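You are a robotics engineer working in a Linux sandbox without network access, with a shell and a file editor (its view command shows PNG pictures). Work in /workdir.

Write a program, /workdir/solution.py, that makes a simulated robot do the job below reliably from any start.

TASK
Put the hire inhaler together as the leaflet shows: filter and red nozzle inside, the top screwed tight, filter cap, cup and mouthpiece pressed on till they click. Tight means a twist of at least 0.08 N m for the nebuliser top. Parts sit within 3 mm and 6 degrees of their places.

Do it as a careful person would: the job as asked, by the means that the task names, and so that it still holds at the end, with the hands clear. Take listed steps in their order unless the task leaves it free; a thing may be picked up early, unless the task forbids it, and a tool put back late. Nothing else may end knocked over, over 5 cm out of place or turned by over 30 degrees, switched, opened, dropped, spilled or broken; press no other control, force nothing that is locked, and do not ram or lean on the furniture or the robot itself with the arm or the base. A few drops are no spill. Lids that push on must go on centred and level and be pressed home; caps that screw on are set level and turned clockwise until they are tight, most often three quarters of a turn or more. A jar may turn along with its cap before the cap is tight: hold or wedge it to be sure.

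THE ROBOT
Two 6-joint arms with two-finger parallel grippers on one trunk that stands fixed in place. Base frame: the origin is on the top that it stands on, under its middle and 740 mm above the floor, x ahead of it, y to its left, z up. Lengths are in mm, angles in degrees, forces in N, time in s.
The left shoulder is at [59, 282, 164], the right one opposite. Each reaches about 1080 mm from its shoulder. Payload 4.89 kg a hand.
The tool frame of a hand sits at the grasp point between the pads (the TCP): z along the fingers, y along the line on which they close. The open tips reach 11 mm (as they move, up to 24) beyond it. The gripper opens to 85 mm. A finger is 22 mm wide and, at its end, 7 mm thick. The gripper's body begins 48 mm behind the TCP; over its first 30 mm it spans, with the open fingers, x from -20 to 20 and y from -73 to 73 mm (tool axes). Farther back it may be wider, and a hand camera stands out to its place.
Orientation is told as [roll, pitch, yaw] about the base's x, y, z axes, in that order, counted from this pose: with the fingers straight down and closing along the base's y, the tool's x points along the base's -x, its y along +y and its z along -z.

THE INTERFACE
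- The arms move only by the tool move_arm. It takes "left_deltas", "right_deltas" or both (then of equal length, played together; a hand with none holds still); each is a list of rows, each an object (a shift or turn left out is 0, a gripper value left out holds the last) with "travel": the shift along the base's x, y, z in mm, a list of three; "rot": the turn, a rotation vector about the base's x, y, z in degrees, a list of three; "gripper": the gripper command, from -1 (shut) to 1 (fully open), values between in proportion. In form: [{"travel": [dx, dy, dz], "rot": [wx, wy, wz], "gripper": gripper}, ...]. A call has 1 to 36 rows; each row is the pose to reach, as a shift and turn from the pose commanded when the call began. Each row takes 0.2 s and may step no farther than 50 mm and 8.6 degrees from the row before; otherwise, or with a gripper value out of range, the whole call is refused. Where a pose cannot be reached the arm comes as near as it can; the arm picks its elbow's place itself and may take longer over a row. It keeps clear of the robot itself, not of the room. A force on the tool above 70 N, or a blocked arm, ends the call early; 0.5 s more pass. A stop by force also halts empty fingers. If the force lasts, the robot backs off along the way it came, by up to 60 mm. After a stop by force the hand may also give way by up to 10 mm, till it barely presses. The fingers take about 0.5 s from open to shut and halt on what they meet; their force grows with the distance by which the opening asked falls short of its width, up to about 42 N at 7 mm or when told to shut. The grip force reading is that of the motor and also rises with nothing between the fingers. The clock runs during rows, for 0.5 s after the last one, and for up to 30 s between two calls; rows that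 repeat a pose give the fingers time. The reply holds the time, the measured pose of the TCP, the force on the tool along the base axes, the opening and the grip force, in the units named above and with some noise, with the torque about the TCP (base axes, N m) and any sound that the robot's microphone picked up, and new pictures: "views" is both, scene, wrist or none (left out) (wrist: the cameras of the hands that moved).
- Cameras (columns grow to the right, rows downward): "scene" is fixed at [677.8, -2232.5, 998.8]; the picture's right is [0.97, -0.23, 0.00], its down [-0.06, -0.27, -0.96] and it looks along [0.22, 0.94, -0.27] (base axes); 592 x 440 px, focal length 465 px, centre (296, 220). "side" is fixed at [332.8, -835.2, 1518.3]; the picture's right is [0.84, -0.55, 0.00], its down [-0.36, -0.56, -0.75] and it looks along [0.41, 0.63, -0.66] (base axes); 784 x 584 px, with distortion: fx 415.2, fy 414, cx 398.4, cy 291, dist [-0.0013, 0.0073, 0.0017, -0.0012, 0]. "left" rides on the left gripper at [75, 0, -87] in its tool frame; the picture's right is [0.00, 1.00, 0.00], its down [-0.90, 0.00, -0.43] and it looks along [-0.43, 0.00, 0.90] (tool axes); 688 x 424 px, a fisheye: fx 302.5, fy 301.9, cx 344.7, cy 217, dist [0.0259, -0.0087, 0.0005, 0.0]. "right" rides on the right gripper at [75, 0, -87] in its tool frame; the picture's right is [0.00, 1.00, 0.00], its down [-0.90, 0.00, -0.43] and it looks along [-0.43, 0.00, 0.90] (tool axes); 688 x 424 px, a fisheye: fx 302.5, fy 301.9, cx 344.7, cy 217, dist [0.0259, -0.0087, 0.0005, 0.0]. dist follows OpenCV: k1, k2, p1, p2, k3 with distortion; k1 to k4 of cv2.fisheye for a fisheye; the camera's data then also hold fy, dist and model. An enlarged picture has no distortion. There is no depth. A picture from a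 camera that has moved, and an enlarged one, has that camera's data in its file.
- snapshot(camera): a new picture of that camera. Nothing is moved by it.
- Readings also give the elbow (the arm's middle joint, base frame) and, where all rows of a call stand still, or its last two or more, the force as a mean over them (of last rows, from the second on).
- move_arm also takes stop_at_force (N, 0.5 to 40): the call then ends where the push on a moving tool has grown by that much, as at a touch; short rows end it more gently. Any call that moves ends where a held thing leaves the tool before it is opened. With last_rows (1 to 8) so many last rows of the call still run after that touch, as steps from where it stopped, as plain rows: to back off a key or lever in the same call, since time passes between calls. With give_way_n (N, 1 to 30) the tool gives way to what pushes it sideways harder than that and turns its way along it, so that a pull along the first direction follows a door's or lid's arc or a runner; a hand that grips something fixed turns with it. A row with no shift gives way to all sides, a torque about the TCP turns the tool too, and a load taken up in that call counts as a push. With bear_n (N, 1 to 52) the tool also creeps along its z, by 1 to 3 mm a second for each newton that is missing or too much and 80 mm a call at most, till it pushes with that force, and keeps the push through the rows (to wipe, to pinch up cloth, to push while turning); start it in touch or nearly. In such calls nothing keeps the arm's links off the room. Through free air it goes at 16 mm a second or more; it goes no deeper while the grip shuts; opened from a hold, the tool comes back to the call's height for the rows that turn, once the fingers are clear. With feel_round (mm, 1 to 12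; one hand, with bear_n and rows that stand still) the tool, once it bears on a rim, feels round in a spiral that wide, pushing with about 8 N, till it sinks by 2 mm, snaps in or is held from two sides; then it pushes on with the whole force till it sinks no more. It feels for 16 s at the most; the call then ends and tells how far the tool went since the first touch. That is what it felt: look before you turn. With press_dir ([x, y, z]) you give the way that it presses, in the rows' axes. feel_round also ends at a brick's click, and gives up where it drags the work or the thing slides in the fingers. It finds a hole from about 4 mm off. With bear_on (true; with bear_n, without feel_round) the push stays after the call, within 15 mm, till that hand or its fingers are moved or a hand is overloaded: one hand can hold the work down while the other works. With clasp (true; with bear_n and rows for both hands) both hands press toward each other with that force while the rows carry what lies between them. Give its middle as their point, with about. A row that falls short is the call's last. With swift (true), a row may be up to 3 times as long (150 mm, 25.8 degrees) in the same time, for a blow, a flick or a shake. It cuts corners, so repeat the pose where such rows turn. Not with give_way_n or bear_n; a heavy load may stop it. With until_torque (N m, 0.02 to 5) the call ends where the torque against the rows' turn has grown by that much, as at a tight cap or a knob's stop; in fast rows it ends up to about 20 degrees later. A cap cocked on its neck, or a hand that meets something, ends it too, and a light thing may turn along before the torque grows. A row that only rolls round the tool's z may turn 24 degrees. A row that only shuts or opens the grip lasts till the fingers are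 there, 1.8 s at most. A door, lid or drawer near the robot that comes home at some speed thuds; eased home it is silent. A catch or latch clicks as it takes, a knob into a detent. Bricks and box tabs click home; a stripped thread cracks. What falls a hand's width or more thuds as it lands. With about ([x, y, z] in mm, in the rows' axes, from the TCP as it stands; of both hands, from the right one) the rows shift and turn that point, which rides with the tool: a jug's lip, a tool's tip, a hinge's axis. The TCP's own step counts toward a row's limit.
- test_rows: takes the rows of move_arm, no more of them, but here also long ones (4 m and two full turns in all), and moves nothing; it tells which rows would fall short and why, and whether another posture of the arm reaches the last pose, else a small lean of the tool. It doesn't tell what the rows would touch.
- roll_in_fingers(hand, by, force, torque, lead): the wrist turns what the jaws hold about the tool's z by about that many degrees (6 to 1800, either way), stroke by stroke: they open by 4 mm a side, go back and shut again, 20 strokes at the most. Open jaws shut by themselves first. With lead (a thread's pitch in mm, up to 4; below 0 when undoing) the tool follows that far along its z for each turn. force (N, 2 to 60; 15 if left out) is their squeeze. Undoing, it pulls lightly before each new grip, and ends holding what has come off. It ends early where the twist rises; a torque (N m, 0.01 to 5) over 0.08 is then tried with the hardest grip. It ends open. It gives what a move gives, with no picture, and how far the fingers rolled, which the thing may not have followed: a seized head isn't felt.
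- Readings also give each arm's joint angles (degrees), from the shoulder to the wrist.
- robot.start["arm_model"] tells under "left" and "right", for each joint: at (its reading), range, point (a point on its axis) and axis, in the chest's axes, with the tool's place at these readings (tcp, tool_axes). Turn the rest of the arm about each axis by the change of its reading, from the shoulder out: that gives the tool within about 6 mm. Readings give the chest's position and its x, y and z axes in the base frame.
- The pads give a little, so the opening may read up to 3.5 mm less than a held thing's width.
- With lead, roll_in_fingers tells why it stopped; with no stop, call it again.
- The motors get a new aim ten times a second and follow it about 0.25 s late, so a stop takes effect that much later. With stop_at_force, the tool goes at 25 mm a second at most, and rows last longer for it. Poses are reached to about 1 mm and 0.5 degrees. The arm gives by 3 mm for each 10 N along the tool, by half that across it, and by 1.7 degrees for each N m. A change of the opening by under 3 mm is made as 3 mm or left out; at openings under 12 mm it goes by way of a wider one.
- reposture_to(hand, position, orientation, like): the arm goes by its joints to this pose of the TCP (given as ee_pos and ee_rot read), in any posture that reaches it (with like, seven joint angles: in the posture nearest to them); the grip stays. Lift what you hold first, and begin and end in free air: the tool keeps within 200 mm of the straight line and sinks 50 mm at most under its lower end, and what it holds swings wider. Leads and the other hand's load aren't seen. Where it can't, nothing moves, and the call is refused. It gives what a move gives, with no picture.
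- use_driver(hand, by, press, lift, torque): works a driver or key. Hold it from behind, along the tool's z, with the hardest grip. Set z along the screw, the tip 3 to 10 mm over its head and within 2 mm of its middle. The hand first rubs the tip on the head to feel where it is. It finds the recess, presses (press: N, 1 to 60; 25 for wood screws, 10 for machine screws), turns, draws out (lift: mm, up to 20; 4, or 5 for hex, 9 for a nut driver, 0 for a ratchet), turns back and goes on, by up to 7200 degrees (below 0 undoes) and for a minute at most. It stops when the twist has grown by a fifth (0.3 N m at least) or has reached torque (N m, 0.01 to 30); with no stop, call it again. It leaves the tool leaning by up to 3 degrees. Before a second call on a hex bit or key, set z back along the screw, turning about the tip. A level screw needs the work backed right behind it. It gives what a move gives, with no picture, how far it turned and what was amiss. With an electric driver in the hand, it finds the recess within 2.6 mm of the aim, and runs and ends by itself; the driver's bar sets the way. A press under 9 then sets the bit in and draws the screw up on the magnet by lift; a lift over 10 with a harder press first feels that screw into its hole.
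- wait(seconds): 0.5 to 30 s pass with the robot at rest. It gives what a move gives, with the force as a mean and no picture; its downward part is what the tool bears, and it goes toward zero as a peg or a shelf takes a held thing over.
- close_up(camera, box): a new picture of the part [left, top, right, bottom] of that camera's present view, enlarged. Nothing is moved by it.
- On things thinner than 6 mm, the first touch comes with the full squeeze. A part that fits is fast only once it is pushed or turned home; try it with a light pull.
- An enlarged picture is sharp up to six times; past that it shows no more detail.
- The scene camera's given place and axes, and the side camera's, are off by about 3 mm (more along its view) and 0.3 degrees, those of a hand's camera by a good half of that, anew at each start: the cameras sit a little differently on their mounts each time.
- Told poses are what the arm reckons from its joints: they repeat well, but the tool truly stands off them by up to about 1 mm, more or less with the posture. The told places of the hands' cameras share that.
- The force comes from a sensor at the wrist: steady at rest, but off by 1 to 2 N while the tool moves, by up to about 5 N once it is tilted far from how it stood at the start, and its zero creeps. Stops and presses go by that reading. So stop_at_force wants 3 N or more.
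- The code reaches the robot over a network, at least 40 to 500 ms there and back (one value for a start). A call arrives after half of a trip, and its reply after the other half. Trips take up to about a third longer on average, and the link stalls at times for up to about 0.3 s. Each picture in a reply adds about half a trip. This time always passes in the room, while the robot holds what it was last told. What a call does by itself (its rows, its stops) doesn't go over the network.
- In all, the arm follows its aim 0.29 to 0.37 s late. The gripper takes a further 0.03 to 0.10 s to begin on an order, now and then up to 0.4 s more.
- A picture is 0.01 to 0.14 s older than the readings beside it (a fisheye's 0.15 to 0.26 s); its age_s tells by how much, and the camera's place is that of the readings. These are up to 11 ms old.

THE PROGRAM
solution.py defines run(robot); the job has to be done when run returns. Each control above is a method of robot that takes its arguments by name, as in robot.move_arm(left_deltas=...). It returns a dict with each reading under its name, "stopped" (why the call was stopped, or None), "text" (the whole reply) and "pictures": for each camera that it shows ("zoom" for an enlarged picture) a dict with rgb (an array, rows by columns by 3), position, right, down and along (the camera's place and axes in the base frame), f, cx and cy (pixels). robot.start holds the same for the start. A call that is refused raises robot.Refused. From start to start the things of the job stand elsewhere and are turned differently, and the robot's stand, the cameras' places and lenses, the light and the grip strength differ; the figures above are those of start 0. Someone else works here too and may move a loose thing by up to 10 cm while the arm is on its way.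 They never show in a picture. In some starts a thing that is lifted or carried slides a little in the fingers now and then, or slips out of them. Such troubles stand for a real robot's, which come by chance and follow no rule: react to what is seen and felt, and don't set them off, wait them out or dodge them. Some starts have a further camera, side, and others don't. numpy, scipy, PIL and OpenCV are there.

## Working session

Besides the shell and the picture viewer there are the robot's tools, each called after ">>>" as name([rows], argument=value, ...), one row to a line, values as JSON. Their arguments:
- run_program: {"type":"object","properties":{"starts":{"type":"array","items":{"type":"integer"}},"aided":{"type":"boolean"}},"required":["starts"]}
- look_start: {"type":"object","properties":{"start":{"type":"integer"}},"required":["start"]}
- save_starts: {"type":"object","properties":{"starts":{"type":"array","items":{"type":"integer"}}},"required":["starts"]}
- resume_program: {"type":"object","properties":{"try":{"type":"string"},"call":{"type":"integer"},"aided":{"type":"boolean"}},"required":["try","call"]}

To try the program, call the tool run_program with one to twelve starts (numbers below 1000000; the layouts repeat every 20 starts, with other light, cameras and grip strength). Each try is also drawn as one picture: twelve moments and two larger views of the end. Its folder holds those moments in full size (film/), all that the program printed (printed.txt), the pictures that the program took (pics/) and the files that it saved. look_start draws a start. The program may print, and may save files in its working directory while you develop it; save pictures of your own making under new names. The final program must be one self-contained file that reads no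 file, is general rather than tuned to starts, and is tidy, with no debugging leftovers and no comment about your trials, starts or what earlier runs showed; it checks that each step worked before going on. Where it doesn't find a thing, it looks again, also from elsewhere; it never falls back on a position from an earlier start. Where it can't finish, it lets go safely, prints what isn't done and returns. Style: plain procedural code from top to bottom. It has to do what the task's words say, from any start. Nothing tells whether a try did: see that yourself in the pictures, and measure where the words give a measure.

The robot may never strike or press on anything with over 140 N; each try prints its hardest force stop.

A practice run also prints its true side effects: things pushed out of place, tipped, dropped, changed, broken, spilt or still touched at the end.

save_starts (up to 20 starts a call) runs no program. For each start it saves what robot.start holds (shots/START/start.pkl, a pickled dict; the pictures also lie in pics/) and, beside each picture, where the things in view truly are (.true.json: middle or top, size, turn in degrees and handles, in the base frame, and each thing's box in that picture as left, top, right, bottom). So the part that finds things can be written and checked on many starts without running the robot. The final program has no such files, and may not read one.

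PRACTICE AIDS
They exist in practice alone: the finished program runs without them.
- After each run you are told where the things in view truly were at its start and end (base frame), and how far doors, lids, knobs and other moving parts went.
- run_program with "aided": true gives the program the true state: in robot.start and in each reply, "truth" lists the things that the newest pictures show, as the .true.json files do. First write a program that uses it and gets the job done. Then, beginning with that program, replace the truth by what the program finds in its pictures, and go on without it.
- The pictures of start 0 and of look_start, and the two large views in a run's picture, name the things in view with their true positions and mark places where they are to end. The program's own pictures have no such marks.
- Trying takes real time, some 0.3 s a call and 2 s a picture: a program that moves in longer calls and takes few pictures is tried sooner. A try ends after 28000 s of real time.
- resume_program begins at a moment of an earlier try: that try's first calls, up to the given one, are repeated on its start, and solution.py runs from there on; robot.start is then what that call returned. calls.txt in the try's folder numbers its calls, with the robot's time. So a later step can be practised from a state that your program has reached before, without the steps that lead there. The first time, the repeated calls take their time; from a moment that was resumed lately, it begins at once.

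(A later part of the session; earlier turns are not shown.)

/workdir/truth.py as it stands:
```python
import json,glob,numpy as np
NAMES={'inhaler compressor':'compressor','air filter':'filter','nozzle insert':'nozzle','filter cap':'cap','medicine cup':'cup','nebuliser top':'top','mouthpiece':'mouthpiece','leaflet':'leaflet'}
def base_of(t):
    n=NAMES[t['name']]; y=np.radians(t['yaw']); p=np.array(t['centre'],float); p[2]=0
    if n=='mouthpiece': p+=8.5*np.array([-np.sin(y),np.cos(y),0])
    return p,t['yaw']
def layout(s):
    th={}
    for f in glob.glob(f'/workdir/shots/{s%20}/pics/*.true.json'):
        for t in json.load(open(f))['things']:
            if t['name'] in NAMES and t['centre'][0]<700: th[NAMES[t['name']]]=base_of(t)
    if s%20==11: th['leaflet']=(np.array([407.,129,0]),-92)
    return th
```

```bash
cd /workdir && cat src/e_move.py src/f_look.py
```

```text
# ---------------------------------------------------------------- what is known while the job runs

READINGS = {}    # the newest readings
PLACES = {}      # name -> pose, as last seen, of each thing that is not in a hand
ATTACHED = []    # ports, and parts that sit on the compressor, in the order they came
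HELD = {}        # hand -> (name, pose in the tool's axes)
CAMERAS = {}     # hand -> (a picture, the tool's pose at that moment)
MOUNTS = {}      # hand -> correction of its camera's told place
SOUNDS = []      # what the microphone has picked up since the present part was taken
PARKED = {}      # hand -> joint angles from which it overlooks the table


class Trouble(Exception):
    """A step did not work out."""


def other(hand):
    return HANDS[1 - HANDS.index(hand)]


def note(reply):
    READINGS.update(reply)
    SOUNDS.extend(line for line in reply["text"].splitlines() if line.startswith("heard"))
    return reply


def tool_pose(hand):
    axes = Rotation.from_euler("xyz", READINGS[hand + "_ee_rot"], degrees=True).as_matrix()
    return np.array(READINGS[hand + "_ee_pos"], float), axes @ TOOL_DOWN


def joints_of(hand):
    return np.delete(np.array(READINGS[hand + "_joint angles"], float), 2)


def opening(hand):
    return READINGS[hand + "_width"]


def chained(outer, inner):
    return in_place(inner[0], outer), outer[1] @ inner[1]


def inverse(pose):
    return -pose[0] @ pose[1], pose[1].T


def shifted(pose, vector):
    return pose[0] + vector, pose[1]


def tilt(pose):
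    return np.degrees(np.arccos(np.clip(pose[1][2, 2], -1, 1)))


def yaw_of(pose):
    return heading(pose[1][:, 0])


# ---------------------------------------------------------------- keeping clear

def gaps(hand, joints, width, ignore=(), load=None, other_joints=None):
    """Clearance of the hand, the forearm and the upper arm (rows) from each obstacle (columns)."""
    position, axes, links = arm_frames(hand, joints)
    own = placed(hand_balls(width), position, axes)
    if load:
        own = np.vstack([own, placed(placed(BALLS[load[0]], *load[1]), position, axes)])
    groups = [own, link_balls(links[4:]), link_balls(links[1:4])]
    balls = np.vstack(groups)
    far_position, far_axes, far_links = arm_frames(other(hand), joints_of(other(hand)) if other_joints is None else other_joints)
    far_hand = placed(hand_balls(opening(other(hand)) if other_joints is None else 40), far_position, far_axes)
    columns = [balls[:, 2] + 15]
    columns += [(cdist(balls[:, :3], solid[:, :3]) - solid[:, 3]).min(axis=1)
                for solid in (POLE, link_balls(far_links), far_hand, link_balls(links[:3]))]
    columns[-1][len(own):] = 999
    columns += [depth_outside(name, pose, balls[:, :3]) for name, pose in PLACES.items() if name not in ignore]
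    starts = np.cumsum([0] + [len(group) for group in groups[:-1]])
    return np.minimum.reduceat(np.column_stack(columns) - balls[:, 3:], starts)


def depth_outside(name, pose, points):
    """Roughly how far points lie outside a thing's convex hull."""
    return (((points - pose[0]) @ pose[1]) @ FACES[name][:, :3].T + FACES[name][:, 3]).max(axis=1)


def risk(hand, poses, width, **scene):
    """0 where there is room for all these poses, more the tighter it gets, infinite if one is out of reach."""
    worst = 0.0
    for pose in poses:
        joints = joints_for(hand, *pose)
        if joints is None:
            return np.inf
        gap = gaps(hand, joints, width, **scene)
        near_limit = np.maximum(0, 8 - np.minimum(joints - JOINT_RANGE[:, 0], JOINT_RANGE[:, 1] - joints))
        worst = max(worst, (np.maximum(0, 25 - gap) ** 2 + 40 * np.maximum(0, 6 - gap) ** 2).sum() + 20 * near_limit.sum())
    return worst


def roll_needed(hand, pose):
    joints = joints_for(hand, *pose)
    return 0 if joints is None else abs(joints[5] - joints_of(hand)[5])


def blocked_view(tool, point):
    """Whether the compressor or the leaflet stands between a hand's camera and a point."""
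    line = np.linspace(in_place(CAMERA_ON_TOOL, tool), point, 12)[:-1]
    return any(depth_outside(name, PLACES[name], line).min() < 12 for name in ("compressor", "leaflet") if name in PLACES)


# ---------------------------------------------------------------- moving

def send(robot, hand, rows, **options):
    """Run rows of (shift, rotation vector). Returns why the call was stopped, or None."""
    deltas = [{"travel": [float(v) for v in shift], "rot": [float(v) for v in swing]} for shift, swing in rows]
    stopped = note(robot.move_arm(**{hand + "_deltas": deltas}, **options))["stopped"]
    if hand in HELD and opening(hand) < 0.5 * PARTS[HELD[hand][0]]["width"] or stopped and "left the" in stopped:
        raise Trouble("a part has slipped out of the fingers")
    return stopped


def follow(robot, hand, poses, **options):
    """Move through poses, in rows as short as the arm needs them."""
    origin, facing = position, axes = tool_pose(hand)
    steps = []
    for goal, goal_axes in poses:
        swing = Rotation.from_matrix(goal_axes @ axes.T).as_rotvec(degrees=True)
        count = int(max(np.linalg.norm(goal - position) / 45, np.linalg.norm(swing) / 8.3)) + 1
        steps += [(position + (goal - position) * t, turn(swing, t) @ axes) for t in np.arange(1, count + 1) / count]
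        position, axes = goal, goal_axes
    for first in range(0, len(steps), 20):
        batch = steps[first:first + 20]
        rows = [(p - origin, Rotation.from_matrix(a @ facing.T).as_rotvec(degrees=True)) for p, a in batch]
        stopped = send(robot, hand, rows + rows[-1:], **options)
        if stopped:
            return stopped
        origin, facing = batch[-1]
    return None


def shift(robot, hand, vector, pitch=30.0, **options):
    """Move straight by a vector, in rows of about pitch mm."""
    count = min(int(np.linalg.norm(vector) / pitch) + 1, 35)
    rows = [(vector * k / count, (0, 0, 0)) for k in range(1, count + 1)]
    return send(robot, hand, rows + rows[-1:], **options)


def set_opening(robot, hand, width):
    note(robot.move_arm(**{hand + "_deltas": [{"gripper": float(np.clip(width / 42.5 - 1, -1, 1))}] * 2}))


def swing_between(hand, start, end):
    """Joint angles on the way from start to end, about one row apart."""
    fine = np.linspace(start, end, 13)
    frames = [arm_frames(hand, joints)[:2] for joints in fine]
    rows = sum(max(np.linalg.norm(b[0] - a[0]) / 40, np.degrees(Rotation.from_matrix(b[1] @ a[1].T).magnitude()) / 7.5)
               for a, b in zip(frames, frames[1:]))
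    return list(np.linspace(start, end, int(rows) + 2)[1:])


def travel(robot, hand, goal):
    """Go up, across and down to a pose, at the lowest height that keeps clear of everything."""
    first, last = joints_of(hand), joints_for(hand, *goal)
    if last is None:
        raise Trouble("a pose is out of reach")
    start, scene = arm_frames(hand, first)[:2], dict(width=opening(hand), load=HELD.get(hand))
    needed = np.minimum(np.minimum(gaps(hand, first, **scene), gaps(hand, last, **scene)) - 3, 18)
    best = -np.inf, None
    for height in np.arange(min(start[0][2], goal[0][2]), 620, 30):
        up, down = ([joints_for(hand, at_height(position, z), axes)
                     for z in np.linspace(position[2], max(height, position[2]), int(max(height - position[2], 0) / 40) + 2)]
                    for position, axes in (start, goal))
        if any(joints is None for joints in up + down):
            continue
        way = up[1:] + swing_between(hand, up[-1], down[-1]) + down[-2::-1]
        room = min((gaps(hand, joints, **scene) - needed).min() for joints in way)
        if room > best[0] + 1:
            best = room, way
        if room >= 0:
            break
    if best[0] < -10:
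        raise Trouble("there is no clear way")
    if follow(robot, hand, [arm_frames(hand, joints)[:2] for joints in best[1][:-1]] + [goal]):
        raise Trouble("the arm met something on its way")
    if np.linalg.norm(tool_pose(hand)[0] - goal[0]) > 5:
        raise Trouble("the arm fell short of its pose")


def rise_from_start(robot, hand):
    """Fold the arm up and back, which is clear of the table wherever the things stand."""
    start = joints_of(hand)
    raised = np.array([start[0], start[1], 40 - start[1], 40, 90, start[5]])
    parked = np.array([start[0], -25, 65, 40, 90, start[5]])
    position = arm_frames(hand, parked)[0]
    parked[4:] = joints_for(hand, position, tool_axes(heading([280, 0, 0] - position), 5))[4:]
    way = swing_between(hand, start, raised) + swing_between(hand, raised, parked)
    follow(robot, hand, [arm_frames(hand, joints)[:2] for joints in way])
    PARKED[hand] = parked


def is_parked(hand):
    return np.abs(joints_of(hand) - PARKED[hand]).max() < 3


def park(robot, hand):
    if not is_parked(hand):
        travel(robot, hand, arm_frames(hand, PARKED[hand])[:2])


# ---------------------------------------------------------------- looking

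def wide_picture(robot, hand):
    picture = robot.snapshot(camera=hand)["pictures"][hand]
    CAMERAS[hand] = picture, tool_pose(hand)
    return corrected(picture, MOUNTS.get(hand, np.zeros(6)))


def close_picture(robot, hand, point, radius):
    """An enlarged picture around a point, or None if the camera does not see it."""
    note(robot.wait(seconds=0.5))
    earlier, tool = CAMERAS[hand]
    then = in_place(in_place(point, inverse(tool_pose(hand))), tool)
    middle = project(earlier, then)
    if not in_frame(earlier["rgb"], middle, 8):
        return None
    half = np.clip(earlier["f"] * radius / np.linalg.norm(then - earlier["position"]), 58, 200)
    corner = np.clip(middle - half, 0, np.array(earlier["rgb"].shape[1::-1]) - 2 * half)
    picture = robot.close_up(camera=hand, box=[int(v) for v in (*corner, *(corner + 2 * half))])["pictures"]["zoom"]
    return corrected(picture, MOUNTS.get(hand, np.zeros(6)))


def body_of(name, pose):
    return in_place(HULLS[name].points[HULLS[name].vertices], pose)


def cover_of(picture, hand, name):
    """Mask of what may stand in front of a thing: fingers, the held part, and the things above or beside it."""
    bodies = finger_bodies(tool_pose(hand), opening(hand))
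    if hand in HELD and HELD[hand][0] != name:
        bodies += [in_place(piece, chained(tool_pose(hand), HELD[hand][1])) for piece in PIECES[HELD[hand][0]]]
    if name in ATTACHED:
        bodies += [body_of(n, PLACES[n]) for n in ATTACHED[ATTACHED.index(name) + 1:] if n in PARTS]
    elif name in PLACES and "compressor" in PLACES:
        bodies.append(body_of("compressor", PLACES["compressor"]))
    return shadow_of(picture, bodies, 3)


def turned_guesses(name, pose):
    """The pose at every turn about its axis that looks different."""
    return [(pose[0], pose[1] @ turn(UP, yaw)) for yaw in range(0, PARTS[name].get("period", 1), 15)]


def landmarks():
    """The uppermost thing at each port."""
    return [[n for n in ATTACHED if n == port or n in PARTS and PARTS[n]["port"] == port and n not in ("filter", "nozzle")][-1]
            for port in PORTS]


def move_compressor(pose):
    change = chained(pose, inverse(PLACES["compressor"]))
    for name in ["compressor", *ATTACHED]:
        PLACES[name] = chained(change, PLACES[name])


def compressor_between(filter_port, air_port):
    axes = turn(UP, heading(air_port - filter_port))
    return at_height((filter_port + air_port) / 2 - axes @ sum(PORTS.values()) / 2, 0), axes


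def confirm_compressor(robot, hand, pose):
    """Check a rough pose against what stands at the two ports, either way round."""
    picture = close_picture(robot, hand, at_height(pose[0], 95), 95)
    for flip in (0, 180) if picture else ():
        move_compressor((pose[0], pose[1] @ turn(UP, flip)))
        fits = [measure(picture, name, [PLACES[name]], cover_of(picture, hand, name), 14, (3, 3, 0, 0, 0, 0))
                for name in landmarks()]
        ends = [fit[0][0] for fit in fits]
        if min(fit[1] for fit in fits) > SEEN and abs(np.linalg.norm((ends[1] - ends[0])[:2]) - 88) < 3:
            move_compressor(compressor_between(*ends))
            return True
    return False


def confirm_part(robot, hand, name, pose, reach=22):
    """Measure a loose part near a rough pose, and note where it stands."""
    picture = close_picture(robot, hand, in_place(20 * UP, pose), 55)
    if picture is None:
        return False
    PLACES[name] = pose
    spread = (3, 3, 0, 0, 0, 10 * ("period" in PARTS[name]))
    pose, support = measure(picture, name, turned_guesses(name, pose), cover_of(picture, hand, name), reach, spread)
    if support > SEEN:
        PLACES[name] = pose
    return support > SEEN


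def find_in_view(robot, names):
    """Look for things with both hand cameras from where they are. Returns the names still missing."""
    pictures = {hand: wide_picture(robot, hand) for hand in HANDS}
    missing = list(names)
    for name in names:
        known = {n: p for n, p in PLACES.items() if n not in missing and n not in ATTACHED}
        for pose, score in search(list(pictures.values()), name, known):
            nearest = sorted(HANDS, key=lambda h: np.linalg.norm(pictures[h]["position"] - pose[0]))
            if name == "leaflet":
                views = [(p, np.zeros(p["rgb"].shape[:2], bool)) for p in pictures.values()]
                change, _ = solve(lambda x: [(p, name, moved(pose, x), hidden) for p, hidden in views], (8, 8, 0, 0, 0, 3))
                PLACES[name], found = moved(pose, change), score > 0.25
            elif name == "compressor":
                found = any(confirm_compressor(robot, hand, pose) for hand in nearest)
            else:
                found = any(confirm_part(robot, hand, name, pose) for hand in nearest)
            if found:
                missing.remove(name)
                break
    return missing


def find(robot, hand, names):
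    """Find things anew: from where the hands are, from their parked poses, then from lower down all round."""
    names = find_in_view(robot, names)
    if names and not is_parked(hand):
        park(robot, hand)
        names = find_in_view(robot, names)
    for spot in ((300, 0), (150, -150), (150, 150), (450, 200), (450, -150)) if names else ():
        poses = [(h, (np.array([*spot, 340.0]), tool_axes(yaw))) for h in HANDS for yaw in range(0, 360, 30)]
        hand, pose = min(poses, key=lambda p: risk(p[0], [p[1]], 85, other_joints=PARKED[other(p[0])]) + roll_needed(*p))
        park(robot, other(hand))
        travel(robot, hand, pose)
        names = find_in_view(robot, names)
        if not names:
            break
    if names:
        raise Trouble("could not find the " + " and the ".join(names))


def calibrate(robot, hand):
    """Find how the hand's camera sits on its mount, from the compressor's ports seen from several sides."""
    names = landmarks()
    middle = at_height(PLACES["compressor"][0], max(body_of(n, PLACES[n])[:, 2].max() for n in names))
    poses = [(middle + 75 * UP, tool_axes(yaw)) for yaw in range(0, 360, 15)]
    risks = [risk(hand, [pose], opening(hand)) for pose in poses]
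    poses = sorted((p for p, r in zip(poses, risks) if r < min(risks) + 150), key=lambda p: roll_needed(hand, p))[:15]
    poses.sort(key=lambda p: joints_for(hand, *p)[5])
    if roll_needed(hand, poses[0]) > roll_needed(hand, poses[-1]):
        poses.reverse()
    views = []
    for pose in (poses[0], shifted(poses[len(poses) // 2], 60 * UP), poses[-1]):
        travel(robot, hand, pose)
        picture = close_picture(robot, hand, middle, 68)
        for name in names if picture else ():
            hidden = cover_of(picture, hand, name)
            seen, support = measure(picture, name, [PLACES[name]], hidden, 12, (3, 3, 3, 0, 0, 0))
            if support > SEEN:
                views.append((picture, name, seen, hidden))
    if len(views) < 4:
        find(robot, hand, ["compressor"])
        raise Trouble("the compressor's ports were not where they had been")

    def ends(x):
        return [shifted(PLACES[name], np.append(x[6 + 2 * k:8 + 2 * k], 0)) for k, name in enumerate(names)]

    def misses(y):
        x = y * spread
        return np.concatenate([y] + [
            (project(corrected(picture, x), body_of(name, ends(x)[names.index(name)])) - project(picture, body_of(name, seen)))[::9].ravel()
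            for picture, name, seen, _ in views])

    spread = np.array([2, 2, 3, 0.2, 0.2, 0.2, 5, 5, 5, 5])
    rough = least_squares(misses, np.zeros(10)).x * spread
    change, support = solve(lambda x: [(corrected(picture, rough + x), name, ends(rough + x)[names.index(name)], hidden)
                                       for picture, name, _, hidden in views], spread / 2)
    if support < SEEN:
        raise Trouble("the views of the compressor disagree")
    MOUNTS[hand] = (rough + change)[:6]
    move_compressor(compressor_between(*(pose[0] for pose in ends(rough + change))))


def take_over(robot, hand):
    """Get the other arm out of the way and this one ready for fine work."""
    park(robot, other(hand))
    if hand not in MOUNTS:
        calibrate(robot, hand)


def check_stack(robot, hand, picture, name):
    """Measure something that sits on the compressor and shift the compressor's place to match."""
    if picture:
        spread = (3, 3, 0 if hand in MOUNTS else 3, 0, 0, 0)
        seen, support = measure(picture, name, [PLACES[name]], cover_of(picture, hand, name), 8, spread)
        if support > SEEN:
            if hand in MOUNTS:
                move_compressor(shifted(PLACES["compressor"], seen[0] - PLACES[name][0]))
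            return True
    find(robot, hand, ["compressor"])
    return False
```

```bash
cd /workdir && cat src/g_job.py overlay.py dev.py build.sh
```

```text
# ---------------------------------------------------------------- picking and fitting a part

def at_port(name):
    """What already stands at the port where a part belongs."""
    port = PARTS[name]["port"]
    return [n for n in ATTACHED if n == port or n in PARTS and PARTS[n]["port"] == port]


def plan_seat(hand, load):
    """(cost, pose) for hovering with a held part just above its place and a little past it, so that both show."""
    name, in_tool = load
    part, options = PARTS[name], []
    foot = at_height(PLACES[part["port"]][0], part["seat"])
    for yaw in range(0, 360, part.get("period", 10)):
        seat = chained((foot, PLACES["compressor"][1] @ turn(UP, yaw)), inverse(in_tool))
        hover = shifted(seat, (part["mouth"] - part["seat"] + 10) * UP - 30 * at_height(seat[1][:, 0], 0))
        cost = risk(hand, [seat, hover], part["width"] + 14, ignore=[name, *at_port(name)], other_joints=PARKED[other(hand)])
        options.append((cost + 0.3 * roll_needed(hand, hover), hover))
    return min(options, key=lambda option: option[0])


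def plan_pick(name):
    """The hand and the grasp that leave most room, both here and where the part goes."""
    part, pose, options = PARTS[name], PLACES[name], []
    for hand in HANDS:
        grasps = []
        for yaw in (90, 270) if name == "mouthpiece" else range(0, 360, 10):
            grasp = pose[0] + (part["grip"] + tip_reach(part["width"])) * UP, tool_axes(yaw_of(pose) + yaw)
            hover = shifted(grasp, (part["height"] - part["grip"] + 20) * UP)
            cost = risk(hand, [grasp, hover], part["width"] + 18, ignore=[name], other_joints=PARKED[other(hand)])
            cost += 300 * blocked_view(hover, pose[0]) + 0.3 * roll_needed(hand, hover)
            grasps.append((cost + 100 * is_parked(hand) + 200 * (hand not in MOUNTS), hand, grasp, hover))
        for cost, *choice in sorted(grasps, key=lambda g: g[0])[:12 if "period" in part else 1]:
            options.append((cost + plan_seat(hand, (name, chained(inverse(choice[1]), pose)))[0], *choice))
    cost, *choice = min(options, key=lambda option: option[0])
    if cost == np.inf:
        raise Trouble(f"the {name} is out of reach")
    return choice


def hover_over(robot, name):
    """Bring a hand over a part until it is seen where it was expected. Returns the hand and the grasp."""
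    for _ in range(5):
        hand, grasp, hover = plan_pick(name)
        expected = PLACES[name]
        take_over(robot, hand)
        set_opening(robot, hand, PARTS[name]["width"] + 18)
        travel(robot, hand, hover)
        if not confirm_part(robot, hand, name, expected, 14):
            find(robot, hand, [name])
            continue
        error = PLACES[name][0] - expected[0]
        askew = name == "mouthpiece" and abs(wrap(yaw_of(PLACES[name]) - yaw_of(expected))) > 4
        if np.linalg.norm(error) < 6 and not askew:
            return hand, shifted(grasp, error)
    raise Trouble(f"the {name} could not be measured")


def pick(robot, name):
    hand, grasp = hover_over(robot, name)
    width = PARTS[name]["width"]
    shift(robot, hand, at_height(grasp[0] - tool_pose(hand)[0], -8))
    if shift(robot, hand, grasp[0] - tool_pose(hand)[0], 4, stop_at_force=6):
        raise Trouble(f"the fingers met something beside the {name}")
    set_opening(robot, hand, 0)
    if abs(opening(hand) - width) > 2.5:
        set_opening(robot, hand, width + 18)
        raise Trouble(f"the fingers did not get the {name}")
    HELD[hand] = name, chained(inverse(tool_pose(hand)), PLACES.pop(name))
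    SOUNDS.clear()
    shift(robot, hand, 25 * UP, 10)
    return hand


def measure_held(robot, hand, picture):
    """Measure how the part sits between the pads; it may have slid or swung."""
    (name, in_tool), tool = HELD[hand], tool_pose(hand)
    expected = chained(tool, in_tool)
    guesses = [moved(expected, np.array([0, 0, z, 0, swing, 0]), tool[1]) for z in (0, 6) for swing in (0, -8, 8, -16, 16)]
    spread = (3, 0.3, 2, 0.3, 3, 2 * ("period" in PARTS[name]))
    seen, support = measure(picture, name, guesses, cover_of(picture, hand, name), 9, spread, tool[1])
    if support < SEEN:
        raise Trouble(f"the {name} could not be made out in the fingers")
    HELD[hand] = name, chained(inverse(tool), seen)


def held_pose(hand):
    return chained(tool_pose(hand), HELD[hand][1])


def clicked():
    return any("snap" in sound or "click" in sound for sound in SOUNDS)


def press(robot, hand, depth, limit, home=-np.inf):
    """Push down by depth at most, till a new click or the force limit; with the TCP under home, 15 N will do.

    Sideways forces are eased off on the way. Returns the TCP's height under load.
    """
    note(robot.wait(seconds=0.5))
    rest, lowest, had_clicked = np.array(READINGS[hand + "_mean force"]), tool_pose(hand)[0][2] - depth, clicked()
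    shift(robot, hand, -depth * UP, 1.5, stop_at_force=4)
    force, step = np.zeros(3), 0.0
    for _ in range(25):
        send(robot, hand, [(at_height(0.12 * force * (np.hypot(*force[:2]) > 3), -step), (0, 0, 0))] * 3)
        force, height = READINGS[hand + "_mean force"] - rest, tool_pose(hand)[0][2]
        if clicked() != had_clicked or force[2] > (15 if height < home else limit) or height < lowest + 0.5:
            break
        step = min(2.5, 0.3 * (limit + 3 - force[2]))
    shift(robot, hand, 0.3 * max(force[2] - 2, 0) * UP)
    return height


def set_in(robot, hand):
    """Carry the held part to its place, line it up, start it in and let go."""
    name = HELD[hand][0]
    part = PARTS[name]
    for _ in range(6):
        travel(robot, hand, plan_seat(hand, HELD[hand])[1])
        target = at_height(PLACES[part["port"]][0], part["mouth"])
        picture = close_picture(robot, hand, (target + in_place(part["height"] * UP, held_pose(hand))) / 2, 48)
        measure_held(robot, hand, picture)
        twist = wrap(yaw_of(held_pose(hand)) - yaw_of(PLACES["compressor"]), part["period"]) if "period" in part else 0
        if not check_stack(robot, hand, picture, part["onto"]) or tilt(held_pose(hand)) > 2 or abs(twist) > 2.5:
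            continue
        for above in (7, 3):
            shift(robot, hand, at_height(PLACES[part["port"]][0], part["mouth"] + above) - held_pose(hand)[0])
        foot = held_pose(hand)[0][2]
        start = tool_pose(hand)[0][2]
        foot -= start - press(robot, hand, foot - part["seat"] + 2, 6 if name in ("nozzle", "top") else 22)
        if foot < part["entered"]:
            PLACES[name] = at_height(PLACES[part["port"]][0], foot), turn(UP, yaw_of(held_pose(hand)))
            ATTACHED.append(name)
            del HELD[hand]
            set_opening(robot, hand, part["width"] + 14)
            return
        shift(robot, hand, (part["mouth"] + 10 - foot) * UP, 8)
    raise Trouble(f"the {name} would not go in")


def over_stack(robot, hand, height, width):
    """Stand the hand upright over the newest part, with the TCP at a height, turned as little as there is room for."""
    name = ATTACHED[-1]
    poses = [(at_height(PLACES[name][0], height), tool_axes(yaw_of(tool_pose(hand)) + yaw)) for yaw in range(0, 360, 10)]
    travel(robot, hand, min(poses, key=lambda p: risk(hand, [p], width, ignore=at_port(name)) + roll_needed(hand, p)))


def press_home(robot, hand, name):
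    """Press a part down with the fingertips, on its rim if it is the cup, and feel how high it then stands."""
    part = PARTS[name]
    width = 22 if name == "cup" else 0
    home = part["seat"] + part["height"] + tip_reach(width)
    must_click = name in ("cap", "cup", "mouthpiece")
    above = PLACES[name][0][2] - part["seat"] + 8
    shift(robot, hand, max(home + above - tool_pose(hand)[0][2], 0) * UP, 15)
    over_stack(robot, hand, home + above, width)
    set_opening(robot, hand, width)
    height = press(robot, hand, above + 4, 55, -np.inf if must_click and not clicked() else home + 1.2)
    shift(robot, hand, 20 * UP)
    if abs(height - home) > 2.5 or must_click and not clicked():
        raise Trouble(f"the {name} has not gone home")
    PLACES[name] = at_height(PLACES[name][0], part["seat"]), PLACES[name][1]


# ---------------------------------------------------------------- screwing the top on

SCREW_HEIGHT = 144.5    # of the TCP, with the pads on the top's band and clear of a hand that holds the cup


def plan_strokes(hand, **scene):
    """(cost, first yaw, degrees) of the best clockwise stroke for a hand that stands on the top."""
    position = at_height(PLACES["top"][0], SCREW_HEIGHT)
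    poses = [(position, tool_axes(yaw)) for yaw in range(0, 360, 10)]
    risks = [risk(hand, [pose], 56, ignore=at_port("top"), **scene) for pose in poses]
    rolls = [joints_for(hand, *pose)[5] if r < np.inf else 0 for pose, r in zip(poses, risks)]
    return min((max(risks[k - j] for j in range(steps + 1)) - 12 * steps, 10 * k, 10 * steps)
               for k in range(36) for steps in range(3, 17) if abs(rolls[k] - rolls[k - steps]) < 10 * steps + 15)


def screw(robot, hand, degrees):
    """Turn the top clockwise, stroke by stroke. Returns the twist it ended at, or 0 if it turned freely."""
    _, yaw, stroke = plan_strokes(hand)
    grip = at_height(PLACES["top"][0], SCREW_HEIGHT), tool_axes(yaw)
    for _ in range(-(-degrees // stroke)):
        way = swing_between(hand, joints_of(hand), joints_for(hand, *grip))
        if follow(robot, hand, [arm_frames(hand, joints)[:2] for joints in way[:-1]] + [grip]):
            raise Trouble("the hand met something beside the top")
        set_opening(robot, hand, 39.5)
        if abs(opening(hand) - PARTS["top"]["width"]) > 3:
            raise Trouble("the fingers did not get the top")
        rest, twist = READINGS[hand + "_moment"][2], 0
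        rows = [(-(1.2 + angle / 120) * UP, -angle * UP) for angle in np.arange(0, stroke + 1, 5)]
        if send(robot, hand, rows, until_torque=0.14):
            for _ in range(8):
                twist = READINGS[hand + "_moment"][2] - rest
                if twist > 0.2:
                    break
                send(robot, hand, [((0, 0, 0), -0.8 * UP)] * 3)
        set_opening(robot, hand, 56)
        if twist > 0.14:
            return twist
    return 0


def plan_hold():
    """The hand, with its grip and its way in, that can hold the cup from the side while the other one turns."""
    options = []
    for hand in HANDS:
        for yaw in range(0, 360, 10):
            axes = tool_axes(yaw, 70)
            hold = at_height(PLACES["cup"][0], 96) - 10 * axes[:, 2], axes
            before = shifted(hold, -65 * axes[:, 2])
            cost = risk(hand, [hold, before], 60, ignore=at_port("top"), other_joints=PARKED[other(hand)])
            options.append((cost, hand, hold, before))
    options = [(cost + plan_strokes(other(hand), other_joints=joints_for(hand, *hold))[0], hand, hold, before)
               for cost, hand, hold, before in sorted(options, key=lambda option: option[0])[:16] if cost < np.inf]
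    cost, *choice = min(options, key=lambda option: option[0], default=[np.inf])
    if cost == np.inf:
        raise Trouble("the cup cannot be held from any side")
    return choice


def tighten(robot):
    """Hold the cup with one hand and turn the top tight with the other."""
    holder, hold, before = plan_hold()
    turner = other(holder)
    park(robot, turner)
    set_opening(robot, holder, 60)
    travel(robot, holder, before)
    if not check_stack(robot, holder, close_picture(robot, holder, at_height(hold[0], 120), 55), "top"):
        raise Trouble("the compressor has moved")
    try:
        if shift(robot, holder, hold[0] - tool_pose(holder)[0], 4.5, stop_at_force=7):
            raise Trouble("the hand met something beside the cup")
        set_opening(robot, holder, 27)
        if abs(opening(holder) - PARTS["cup"]["width"]) > 3:
            raise Trouble("the fingers did not get the cup")
        set_opening(robot, turner, 56)
        travel(robot, turner, (at_height(PLACES["top"][0], SCREW_HEIGHT + 50), tool_axes(plan_strokes(turner)[1])))
        if shift(robot, turner, at_height(PLACES["top"][0], SCREW_HEIGHT) - tool_pose(turner)[0], 4, stop_at_force=7):
            raise Trouble("the hand met something beside the top")
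        if not screw(robot, turner, 900):
            raise Trouble("the top does not get tight")
    finally:
        set_opening(robot, turner, 56)
        shift(robot, turner, max(SCREW_HEIGHT + 60 - tool_pose(turner)[0][2], 0) * UP, 20)
        park(robot, turner)
        set_opening(robot, holder, 60)
        shift(robot, holder, before[0] - tool_pose(holder)[0], 20)
    PLACES["top"] = at_height(PLACES["top"][0], PARTS["top"]["seat"]), PLACES["top"][1]


# ---------------------------------------------------------------- the job

def fit_part(robot, name):
    """One try at a part, from wherever the last try ended."""
    hand = next(iter(HELD), None) or next((h for h in HANDS if not is_parked(h)), HANDS[0])
    if name not in ATTACHED:
        if not HELD:
            hand = pick(robot, name)
        set_in(robot, hand)
        if name == "top":
            screw(robot, hand, 480)
            PLACES["top"] = at_height(PLACES["top"][0], 116.5), PLACES["top"][1]
            shift(robot, hand, 45 * UP, 15)
    if name == "top":
        tighten(robot)
    else:
        press_home(robot, hand, name)


def back_off(robot):
    """After trouble: forget a part that is gone from the fingers and raise the hands a little."""
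    for hand in HANDS:
        if hand in HELD and abs(opening(hand) - PARTS[HELD[hand][0]]["width"]) > 3:
            name = HELD.pop(hand)[0]
            shift(robot, hand, 50 * UP, 15)
            set_opening(robot, hand, 85)
            find(robot, hand, [name])
        elif tool_pose(hand)[0][2] < 260:
            shift(robot, hand, 50 * UP, 15)


def run(robot):
    note(robot.start)
    PLACES.update({"compressor": (np.array([0, 0, -1000.0]), np.eye(3))})
    PLACES.update({port: (in_place(offset, PLACES["compressor"]), np.eye(3)) for port, offset in PORTS.items()})
    ATTACHED.extend(PORTS)
    to_do = list(PARTS)
    try:
        for hand in HANDS:
            rise_from_start(robot, hand)
        find(robot, HANDS[0], ["compressor", "leaflet", "top", "cup", "nozzle", "mouthpiece", "cap", "filter"])
        troubles = 0
        while to_do:
            try:
                fit_part(robot, to_do[0])
                to_do, troubles = to_do[1:], 0
            except Trouble as why:
                troubles += 1
                if troubles > 3:
                    raise
                print(f"Trying again: {why}.")
                back_off(robot)
    except Trouble as why:
        print(f"Stopping: {why}. Not done: {', '.join(to_do)}.")
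    for hand in HANDS:
        park(robot, hand)


# ================================================================ DEV OVERLAY
import pickle, time, traceback
np.set_printoptions(precision=1, suppress=True, linewidth=200)
_LOG = []; _TRUE = {}
_N = {'inhaler compressor':'compressor','air filter':'filter','nozzle insert':'nozzle','filter cap':'cap','medicine cup':'cup','nebuliser top':'top','mouthpiece':'mouthpiece','leaflet':'leaflet'}
def _t(): return f"[{_R.n:3d} {READINGS.get('time_s',0):5.0f}s]"
class _Robot:
    def __init__(s, r): s.r = r; s.start = r.start; s.Refused = r.Refused; s.n = 0
    def __getattr__(s, k):
        def call(**kw):
            s.n += 1
            r = getattr(s.r, k)(**kw)
            for t in r.get('truth') or []:
                n = _N.get(t['name'])
                if n and t['centre'][0] < 800:
                    v = (*t['centre'], t['yaw'], t['tilt'])
                    if n in _TRUE and np.abs(np.subtract(v, _TRUE[n])).max() > 0.5: print(_t(), '      TRUE', n, v)
                    _TRUE[n] = v
            for c, p in (r.get('pictures') or {}).items():
                q = {a: b for a, b in p.items() if a != 'rgb'}
                q.update(jpg=cv2.imencode('.jpg', p['rgb'], [cv2.IMWRITE_JPEG_QUALITY, 97, cv2.IMWRITE_JPEG_SAMPLING_FACTOR, cv2.IMWRITE_JPEG_SAMPLING_FACTOR_444])[1], call=s.n, hand=kw.get('camera'), truth=dict(_TRUE), fits=[],
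                         state=pickle.dumps(dict(READINGS={a: b for a, b in READINGS.items() if a not in ('pictures', 'truth')}, PLACES=PLACES, ATTACHED=ATTACHED, HELD=HELD, MOUNTS=MOUNTS, PARKED=PARKED)))
                p['index'] = len(_LOG); _LOG.append(q)
            heard = [l for l in r['text'].splitlines() if l.startswith('heard')]
            if heard or (r.get('stopped') and 'as much as was asked' not in r['stopped']): print(_t(), '   **', k, heard, r.get('stopped'))
            return r
        return call
def _wrap(name, show):
    f = globals()[name]
    def g(*a, **k):
        r = f(*a, **k); show(r, *a, **k); return r
    globals()[name] = g
def _measure(r, picture, name, guesses, *a):
    _LOG[picture['index']]['fits'].append((name, r[0], r[1], guesses[0], a[1:]))
    if _VERBOSE or r[1] < 0.75: print(_t(), f"   pic {picture['index']} {name} {r[0][0]} d {r[0][0]-guesses[0][0]} yaw {yaw_of(r[0]):.1f} tilt {tilt(r[0]):.1f} sup {r[1]:.2f}")
_VERBOSE = False
_wrap('measure', _measure)
_wrap('calibrate', lambda r, robot, hand: print(_t(), 'calibrated', hand, MOUNTS[hand].round(2).tolist(), PLACES['compressor'][0], round(yaw_of(PLACES['compressor']), 1)))
_wrap('find_in_view', lambda r, robot, names: print(_t(), 'found', ' '.join(f"{n} {PLACES[n][0][:2].round().tolist()} {yaw_of(PLACES[n]):.0f}/{tilt(PLACES[n]):.0f}" for n in names if n not in r), 'MISSING' * bool(r), *r))
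_wrap('pick', lambda r, robot, name: print(_t(), 'picked', name, r, f"yaw {yaw_of(tool_pose(r))+180:.0f} w {opening(r)}"))
def _held(r, robot, hand, picture):
    n, p = HELD[hand]; print(_t(), '   held', n, p[0] - [0, 0, PARTS[n]['grip'] + tip_reach(PARTS[n]['width'])], f"tilt {tilt(held_pose(hand)):.1f} tool {tilt((0, tool_pose(hand)[1] @ TOOL_DOWN)):.1f} sup {_LOG[-1]['fits'][-1][2]:.2f}")
_wrap('measure_held', _held)
_F = []
_wrap('send', lambda r, robot, hand, rows, **k: _F.append((tool_pose(hand)[0][2], *READINGS[hand + '_wrist_force'], READINGS[hand + '_moment'][2], r)))
_press = press
def press(robot, hand, *a):
    _F.clear(); r = _press(robot, hand, *a)
    base = (held_pose(hand)[0][2] - tool_pose(hand)[0][2]) if hand in HELD else -tip_reach(opening(hand)) - PARTS[ATTACHED[-1]]['height']
    print(_t(), '   press', 'grip' if hand in HELD else 'tips', ' '.join(f"{f[0]+base:.1f}:{f[3]:.0f}" + (f"({np.hypot(f[1],f[2]):.0f})" if np.hypot(f[1], f[2]) > 4 else '') for f in _F[1:-1])); return r
_screw = screw
def screw(robot, hand, d):
    _F.clear(); r = _screw(robot, hand, d)
    print(_t(), '   screw', hand, plan_strokes(hand), round(r, 2), ' '.join(f"{f[3]:.0f}N/{f[4]:.2f}{'!' * bool(f[5])}" for f in _F)); return r
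_wrap('plan_hold', lambda r: print(_t(), '   hold', r[0], round(heading(r[1][1][:, 2])), round(risk(r[0], r[1:], 60, ignore=at_port('top'), other_joints=PARKED[other(r[0])]))))
_run = run
def run(robot):
    global _R
    _R = _Robot(robot); t = time.time()
    try: _run(_R)
    except Exception: print(traceback.format_exc())
    print(_t(), 'END', f"cpu {time.process_time():.0f} real {time.time()-t:.0f}")
    pickle.dump(_LOG, open('log.pkl', 'wb'))
import pickle,glob,re,time,sys,os
os.chdir('/workdir')
exec(''.join(open(f).read() for f in sorted(glob.glob('src/*.py'))))
from truth import layout
from showlog import grid
np.set_printoptions(precision=2,suppress=True,linewidth=200)
def drawn(p,items,hidden=None):
    im=p['rgb'].copy()
    if hidden is None: hidden=np.zeros(im.shape[:2],bool)
    im[hidden]=im[hidden]*0.8+np.array([40,0,0])
    for n,pose in items:
        for u in outline(p,n,pose,hidden)[1]: cv2.circle(im,tuple(((u-.5)*8).astype(int)),12,(255,255,0),-1,cv2.LINE_AA,3)
    return im
def tilt(a): return np.degrees(np.arccos(np.clip(a[2,2],-1,1)))
cd /workdir; if [ "$1" = final ]; then cat src/*.py > solution.py; else cat src/*.py overlay.py > solution.py; fi; python3 -m py_compile solution.py && wc -l solution.py
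```

```bash
cd /workdir && cat runs/014_start0/printed.txt | cut -c1-260 | head -120; cat showlog.py; ls runs
```

```text
[  8    16s]    pic 2 filter port [287.6  16.8  74. ] d [-2.8  1.2  0. ] yaw 62.8 tilt 0.0 sup 1.00
[  8    16s]    pic 2 air port [328.3  95.2  74. ] d [-2.3  1.4  0. ] yaw 62.8 tilt 0.0 sup 1.00
[ 10    18s]    pic 3 top [379.6 220.8   0. ] d [-0.7  0.3  0. ] yaw 0.0 tilt 0.0 sup 0.99
[ 12    20s]    pic 4 cup [462.3  27.8   0. ] d [-1.1 -1.7  0. ] yaw 0.0 tilt 0.0 sup 0.87
[ 14    22s]    pic 5 nozzle [ 115.1 -126.7    0. ] d [ 3.1 -2.4  0. ] yaw 0.0 tilt 0.0 sup 0.99
[ 16    25s]    pic 6 mouthpiece [469.4 320.8   0. ] d [-6.7 -1.5  0. ] yaw 75.9 tilt 0.0 sup 0.99
[ 18    27s]    pic 7 cap [202.7 -14.4   0. ] d [ 0.2 -1.6  0. ] yaw 38.3 tilt 0.0 sup 1.00
[ 20    29s]    pic 8 filter [ 264.6 -154.1    0. ] d [0.5 0.5 0. ] yaw 0.0 tilt 0.0 sup 1.00
[ 20    29s] found compressor [310.0, 60.0] 63/0 leaflet [270.0, 304.0] 47/0 top [380.0, 221.0] 0/0 cup [462.0, 28.0] 0/0 nozzle [115.0, -127.0] 0/0 mouthpiece [469.0, 321.0] 76/0 cap [203.0, -14.0] 38/0 filter [265.0, -154.0] 0/0 
[ 23    36s]    pic 9 filter port [290.   20.2  75. ] d [2.3 3.2 1. ] yaw 62.6 tilt 0.0 sup 0.94
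[ 23    36s]    pic 9 air port [330.7  98.1  75.2] d [2.5 3.  1.2] yaw 62.6 tilt 0.0 sup 0.89
[ 26    42s]    pic 10 filter port [288.2  19.   75.5] d [0.5 2.1 1.5] yaw 62.6 tilt 0.0 sup 0.93
[ 26    42s]    pic 10 air port [328.8  97.2  76.2] d [0.5 2.2 2.2] yaw 62.6 tilt 0.0 sup 0.82
[ 29    48s]    pic 11 filter port [289.8  17.6  75.3] d [2.2 0.7 1.3] yaw 62.6 tilt 0.0 sup 0.92
[ 29    48s]    pic 11 air port [330.5  95.8  74.7] d [2.3 0.7 0.7] yaw 62.6 tilt 0.0 sup 0.98
[ 29    48s] calibrated left [0.98, -0.3, 0.99, 0.03, 0.1, 0.03] [311.8  61.5   0. ] 62.5
[ 31    51s]       TRUE compressor (369.0, 99.0, 43.0, 60.0, 0)
[ 34    59s]    pic 12 filter [ 261.9 -151.1    0. ] d [-2.6  3.   0. ] yaw 0.0 tilt 0.0 sup 0.97
[ 38    65s]       TRUE filter (263.0, -151.0, 35.0, 19.0, 0)
[ 38    67s] picked filter left yaw 210 w 13.7
[ 39    67s]       TRUE filter (268.0, -1.0, 104.0, 31.0, 0)
[ 41    71s]    pic 13 filter [267.2  -1.   94.1] d [-0.5 -0.1 -0.2] yaw 12.4 tilt 0.5 sup 1.00
[ 41    71s]    held filter [ 0.1 -0.2 -0. ] tilt 0.5 tool 0.5 sup 1.00
[ 41    71s]    pic 13 filter port [283.6  26.3  74. ] d [-6.   7.5  0. ] yaw 62.5 tilt 0.0 sup 0.01
[ 46    75s]    pic 16 filter port [368.5  56.2  74. ] d [-16.1 -12.6   0. ] yaw 148.3 tilt 0.0 sup 0.22
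[ 46    75s]    pic 16 air port [321.7 111.   74. ] d [11.9 -4.   0. ] yaw 148.3 tilt 0.0 sup 0.40
[ 46    75s]    pic 16 filter port [310.5 105.1  74. ] d [  7.6 -14.2   0. ] yaw -31.7 tilt 0.0 sup 0.23
[ 46    75s]    pic 16 air port [371.5  60.4  74. ] d [ -6.3 -12.6   0. ] yaw -31.7 tilt 0.0 sup 0.10
[ 49    78s]    pic 17 filter port [-121.9 -263.5   74. ] d [  1.9 -11.1   0. ] yaw -7.3 tilt 0.0 sup 0.01
[ 49    78s]    pic 17 air port [ -40.5 -266.5   74. ] d [-4.  -2.9  0. ] yaw -7.3 tilt 0.0 sup 0.05
[ 49    78s]    pic 17 filter port [ -23.4 -266.2   74. ] d [ 5.2 -1.6  0. ] yaw 172.7 tilt 0.0 sup 0.02
[ 49    78s]    pic 17 air port [-109.6 -267.5   74. ] d [  6.3 -14.1   0. ] yaw 172.7 tilt 0.0 sup 0.00
[ 52    81s]    pic 18 filter port [377.6  38.9  74. ] d [5.5 4.  0. ] yaw 51.5 tilt 0.0 sup 0.30
[ 52    81s]    pic 18 air port [414.  110.9  74. ] d [-12.9   7.1   0. ] yaw 51.5 tilt 0.0 sup 0.42
[ 52    81s]    pic 18 filter port [424.  108.7  74. ] d [-7.9 -1.4  0. ] yaw -128.5 tilt 0.0 sup 0.26
[ 52    81s]    pic 18 air port [372.3  45.9  74. ] d [-4.8  4.7  0. ] yaw -128.5 tilt 0.0 sup 0.27
[ 52    81s] found  MISSING compressor
[ 53    81s]       TRUE filter (231.0, 261.0, 582.0, 81.0, 5)
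[ 57    89s]    pic 21 filter port [343.8  57.1  74. ] d [-3.8  2.8  0. ] yaw 60.0 tilt 0.0 sup 1.00
[ 57    89s]    pic 21 air port [388.4 133.   74. ] d [-3.2  2.5  0. ] yaw 60.0 tilt 0.0 sup 1.00
[ 57    89s] found compressor [368.0, 98.0] 60/0 
[ 58    89s]       TRUE filter (330.0, 31.0, 105.0, 48.0, 0)
[ 59    95s]       TRUE filter (331.0, 31.0, 105.0, 48.0, 0)
[ 60    96s]    pic 22 filter [328.4  29.6  89.2] d [-1.  -1.7 -5.1] yaw 29.4 tilt 8.5 sup 1.00
[ 60    96s]    held filter [-1.8 -0.2  5. ] tilt 8.5 tool 0.1 sup 1.00
[ 60    96s]    pic 22 filter port [343.9  58.1  74. ] d [0.1 1.  0. ] yaw 59.6 tilt 0.0 sup 0.85
[ 61    96s]       TRUE filter (336.0, 34.0, 109.0, 58.0, 8)
[ 63   100s]    pic 23 filter [332.8  29.7  93.7] d [ 0.1 -0.1 -0.2] yaw 39.2 tilt 0.4 sup 0.96
[ 63   100s]    held filter [-1.9 -0.1  5.3] tilt 0.4 tool 8.5 sup 0.96
[ 63   100s]    pic 23 filter port [343.8  58.2  74. ] d [-0.1  0.1  0. ] yaw 59.6 tilt 0.0 sup 0.91
[ 64   100s]       TRUE filter (346.0, 63.0, 106.0, 58.0, 8)
[ 65   102s]       TRUE filter (346.0, 63.0, 103.0, 58.0, 8)
[ 67   104s]       TRUE filter (347.0, 63.0, 95.0, 58.0, 8)
[ 72   113s]       TRUE filter (347.0, 62.0, 95.0, 58.0, 7)
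[ 73   114s]       TRUE filter (347.0, 62.0, 95.0, 58.0, 6)
[ 73   116s]    press grip 79.5:-0 79.5:5 79.5:13 79.5:18(4) 79.3:22
[ 74   116s]       TRUE filter (344.0, 55.0, 89.0, 44.0, 46)
[ 79   124s]       TRUE filter (344.0, 55.0, 89.0, 43.0, 50)
[ 80   126s]       TRUE filter (343.0, 55.0, 89.0, 58.0, 47)
[ 81   128s]       TRUE filter (343.0, 55.0, 89.0, 57.0, 48)
[ 82   129s]       TRUE filter (343.0, 55.0, 89.0, 56.0, 51)
[ 83   131s]       TRUE filter (344.0, 55.0, 90.0, 29.0, 75)
[ 84   132s]       TRUE filter (344.0, 55.0, 90.0, 26.0, 76)
[ 85   134s]       TRUE filter (344.0, 54.0, 90.0, 11.0, 81)
[ 86   136s]       TRUE filter (343.0, 54.0, 91.0, -18.0, 88)
[ 88   138s]       TRUE filter (343.0, 54.0, 91.0, -20.0, 88)
[ 92   145s]       TRUE filter (343.0, 54.0, 91.0, -7.0, 89)
[ 92   146s]    press tips 80.0:-1 79.6:4 79.4:11 77.8:12 77.7:17 77.2:23(5) 76.6:28(8) 76.6:34(6) 76.6:39(5) 76.5:46 76.5:51(4) 76.5:56
[ 93   146s]       TRUE filter (344.0, 55.0, 89.0, 39.0, 70)
[ 97   153s]    pic 24 cap [199.6 -11.2   0. ] d [-3.1  3.2  0. ] yaw 38.3 tilt 0.0 sup 1.00
[101   159s]       TRUE cap (201.0, -12.0, 37.0, 38.0, 0)
[101   161s] picked cap left yaw 218 w 27.6
[102   161s]       TRUE cap (330.0, 32.0, 117.0, 59.0, 0)
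[104   165s]    pic 25 cap [329.4  33.1 105.6] d [0.5 0.4 0.5] yaw 59.3 tilt 0.7 sup 0.98
[104   165s]    held cap [ 0.8 -0.4 -0.6] tilt 0.7 tool 0.3 sup 0.98
[104   165s]    pic 25 filter port [343.9  58.3  74. ] d [0.1 0.1 0. ] yaw 59.6 tilt 0.0 sup 0.75
[105   165s]       TRUE cap (345.0, 57.0, 113.0, 59.0, 0)
[106   167s]       TRUE cap (345.0, 57.0, 110.0, 59.0, 0)
[108   169s]       TRUE filter (344.0, 55.0, 90.0, 41.0, 69)
[108   169s]       TRUE cap (344.0, 56.0, 107.0, 59.0, 0)
[109   171s]       TRUE filter (344.0, 56.0, 90.0, 42.0, 68)
[109   171s]       TRUE cap (344.0, 57.0, 107.0, 59.0, 0)
[110   173s]       TRUE filter (344.0, 56.0, 89.0, 38.0, 71)
[110   173s]       TRUE cap (344.0, 56.0, 106.0, 59.0, 0)
[111   174s]       TRUE filter (344.0, 56.0, 89.0, 38.0, 72)
[111   174s]       TRUE cap (344.0, 56.0, 105.0, 59.0, 1)
[112   176s]       TRUE filter (344.0, 56.0, 89.0, 40.0, 71)
[112   176s]       TRUE cap (344.0, 56.0, 104.0, 59.0, 1)
[113   177s]       TRUE filter (344.0, 55.0, 89.0, 42.0, 71)
[113   177s]       TRUE cap (344.0, 55.0, 104.0, 59.0, 1)
[114   179s]       TRUE filter (344.0, 55.0, 89.0, 45.0, 69)
[114   179s]       TRUE cap (344.0, 56.0, 104.0, 59.0, 2)
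[115   180s]       TRUE filter (344.0, 55.0, 89.0, 47.0, 69)
[115   180s]       TRUE cap (344.0, 55.0, 104.0, 59.0, 2)
[115   182s]    press grip 95.4:1 94.1:4 92.7:8(4) 92.5:13 92.3:18 92.1:23(4)
[116   182s]       TRUE cap (344.0, 56.0, 114.0, 59.0, 2)
[117   183s]       TRUE cap (329.0, 32.0, 117.0, 60.0, 2)
[119   186s]    pic 26 cap [328.5  32.1 104.5] d [ 0.2 -0.4 -0.1] yaw 59.8 tilt 1.4 sup 0.98
[119   186s]    held cap [ 0.5 -0.  -0.4] tilt 1.4 tool 0.5 sup 0.98
[119   186s]    pic 26 filter port [344.1  58.4  74. ] d [0.2 0.1 0. ] yaw 59.6 tilt 0.0 sup 0.71
[120   186s]       TRUE cap (345.0, 58.0, 114.0, 60.0, 2)
[121   188s]       TRUE cap (345.0, 58.0, 110.0, 60.0, 2)
[123   191s]       TRUE filter (344.0, 56.0, 90.0, 58.0, 77)
[123   191s]       TRUE cap (345.0, 58.0, 108.0, 60.0, 2)
[124   193s]       TRUE filter (344.0, 56.0, 90.0, 23.0, 80)
[125   194s]       TRUE filter (344.0, 56.0, 90.0, 16.0, 81)
[125   194s]       TRUE cap (344.0, 57.0, 106.0, 60.0, 2)
[126   196s]       TRUE cap (344.0, 57.0, 105.0, 60.0, 2)
[127   197s]       TRUE filter (344.0, 56.0, 90.0, 16.0, 80)
[128   199s]       TRUE filter (344.0, 56.0, 90.0, 17.0, 79)
[129   200s]       TRUE filter (344.0, 56.0, 89.0, 21.0, 77)
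[129   200s]       TRUE cap (344.0, 57.0, 105.0, 60.0, 3)
[130   202s]       TRUE filter (344.0, 56.0, 90.0, 23.0, 77)
[130   202s]       TRUE cap (344.0, 57.0, 105.0, 60.0, 4)
[130   203s]    press grip 95.9:-0 93.8:2 93.3:7 93.2:13 93.0:18 92.6:22(5)
[131   203s]       TRUE filter (344.0, 56.0, 90.0, 28.0, 76)
[131   203s]       TRUE cap (344.0, 57.0, 114.0, 60.0, 4)
[132   205s]       TRUE cap (329.0, 32.0, 117.0, 59.0, 2)
[134   208s]    pic 27 cap [327.8  32.6 105.1] d [-0.7 -0.6  0.4] yaw 59.3 tilt 1.7 sup 0.98
[134   208s]    held cap [-0.3 -0.3 -0.8] tilt 1.7 tool 1.1 sup 0.98
import pickle,sys,cv2,numpy as np
def grid(ims,out,cols=5,size=400):
    rows=(len(ims)+cols-1)//cols
    M=np.zeros((rows*size,cols*size,3),np.uint8)
    for k,(im,t) in enumerate(ims):
        s=size/max(im.shape[:2]); im=cv2.resize(im,None,fx=s,fy=s,interpolation=cv2.INTER_AREA)[:size,:size]
        M[k//cols*size:k//cols*size+im.shape[0],k%cols*size:k%cols*size+im.shape[1]]=im[:,:,::-1]
        cv2.putText(M,t,(k%cols*size+3,k//cols*size+14),0,0.5,(0,255,255),1)
    cv2.imwrite(out,M)
if __name__=='__main__':
    L=pickle.load(open(sys.argv[1],'rb'))
    idx=eval(sys.argv[2]) if len(sys.argv)>2 else range(len(L))
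    grid([(L[i]['rgb'],f"{i} {L[i].get('tag')}") for i in idx],'/tmp/m.png',int(sys.argv[3]) if len(sys.argv)>3 else 6,int(sys.argv[4]) if len(sys.argv)>4 else 330)
002_start0
003_start0
004_start11
005_start0
006_start0
007_start0
008_start0
009_start0
010_start0
011_start0
011_start11
011_start2
011_start5
012_start1
012_start10
012_start12
012_start13
012_start14
012_start15
012_start3
012_start4
012_start6
012_start7
012_start8
012_start9
013_start16
013_start17
013_start18
013_start19
013_start20
013_start22
013_start25
013_start31
013_start34
013_start51
014_start0
```

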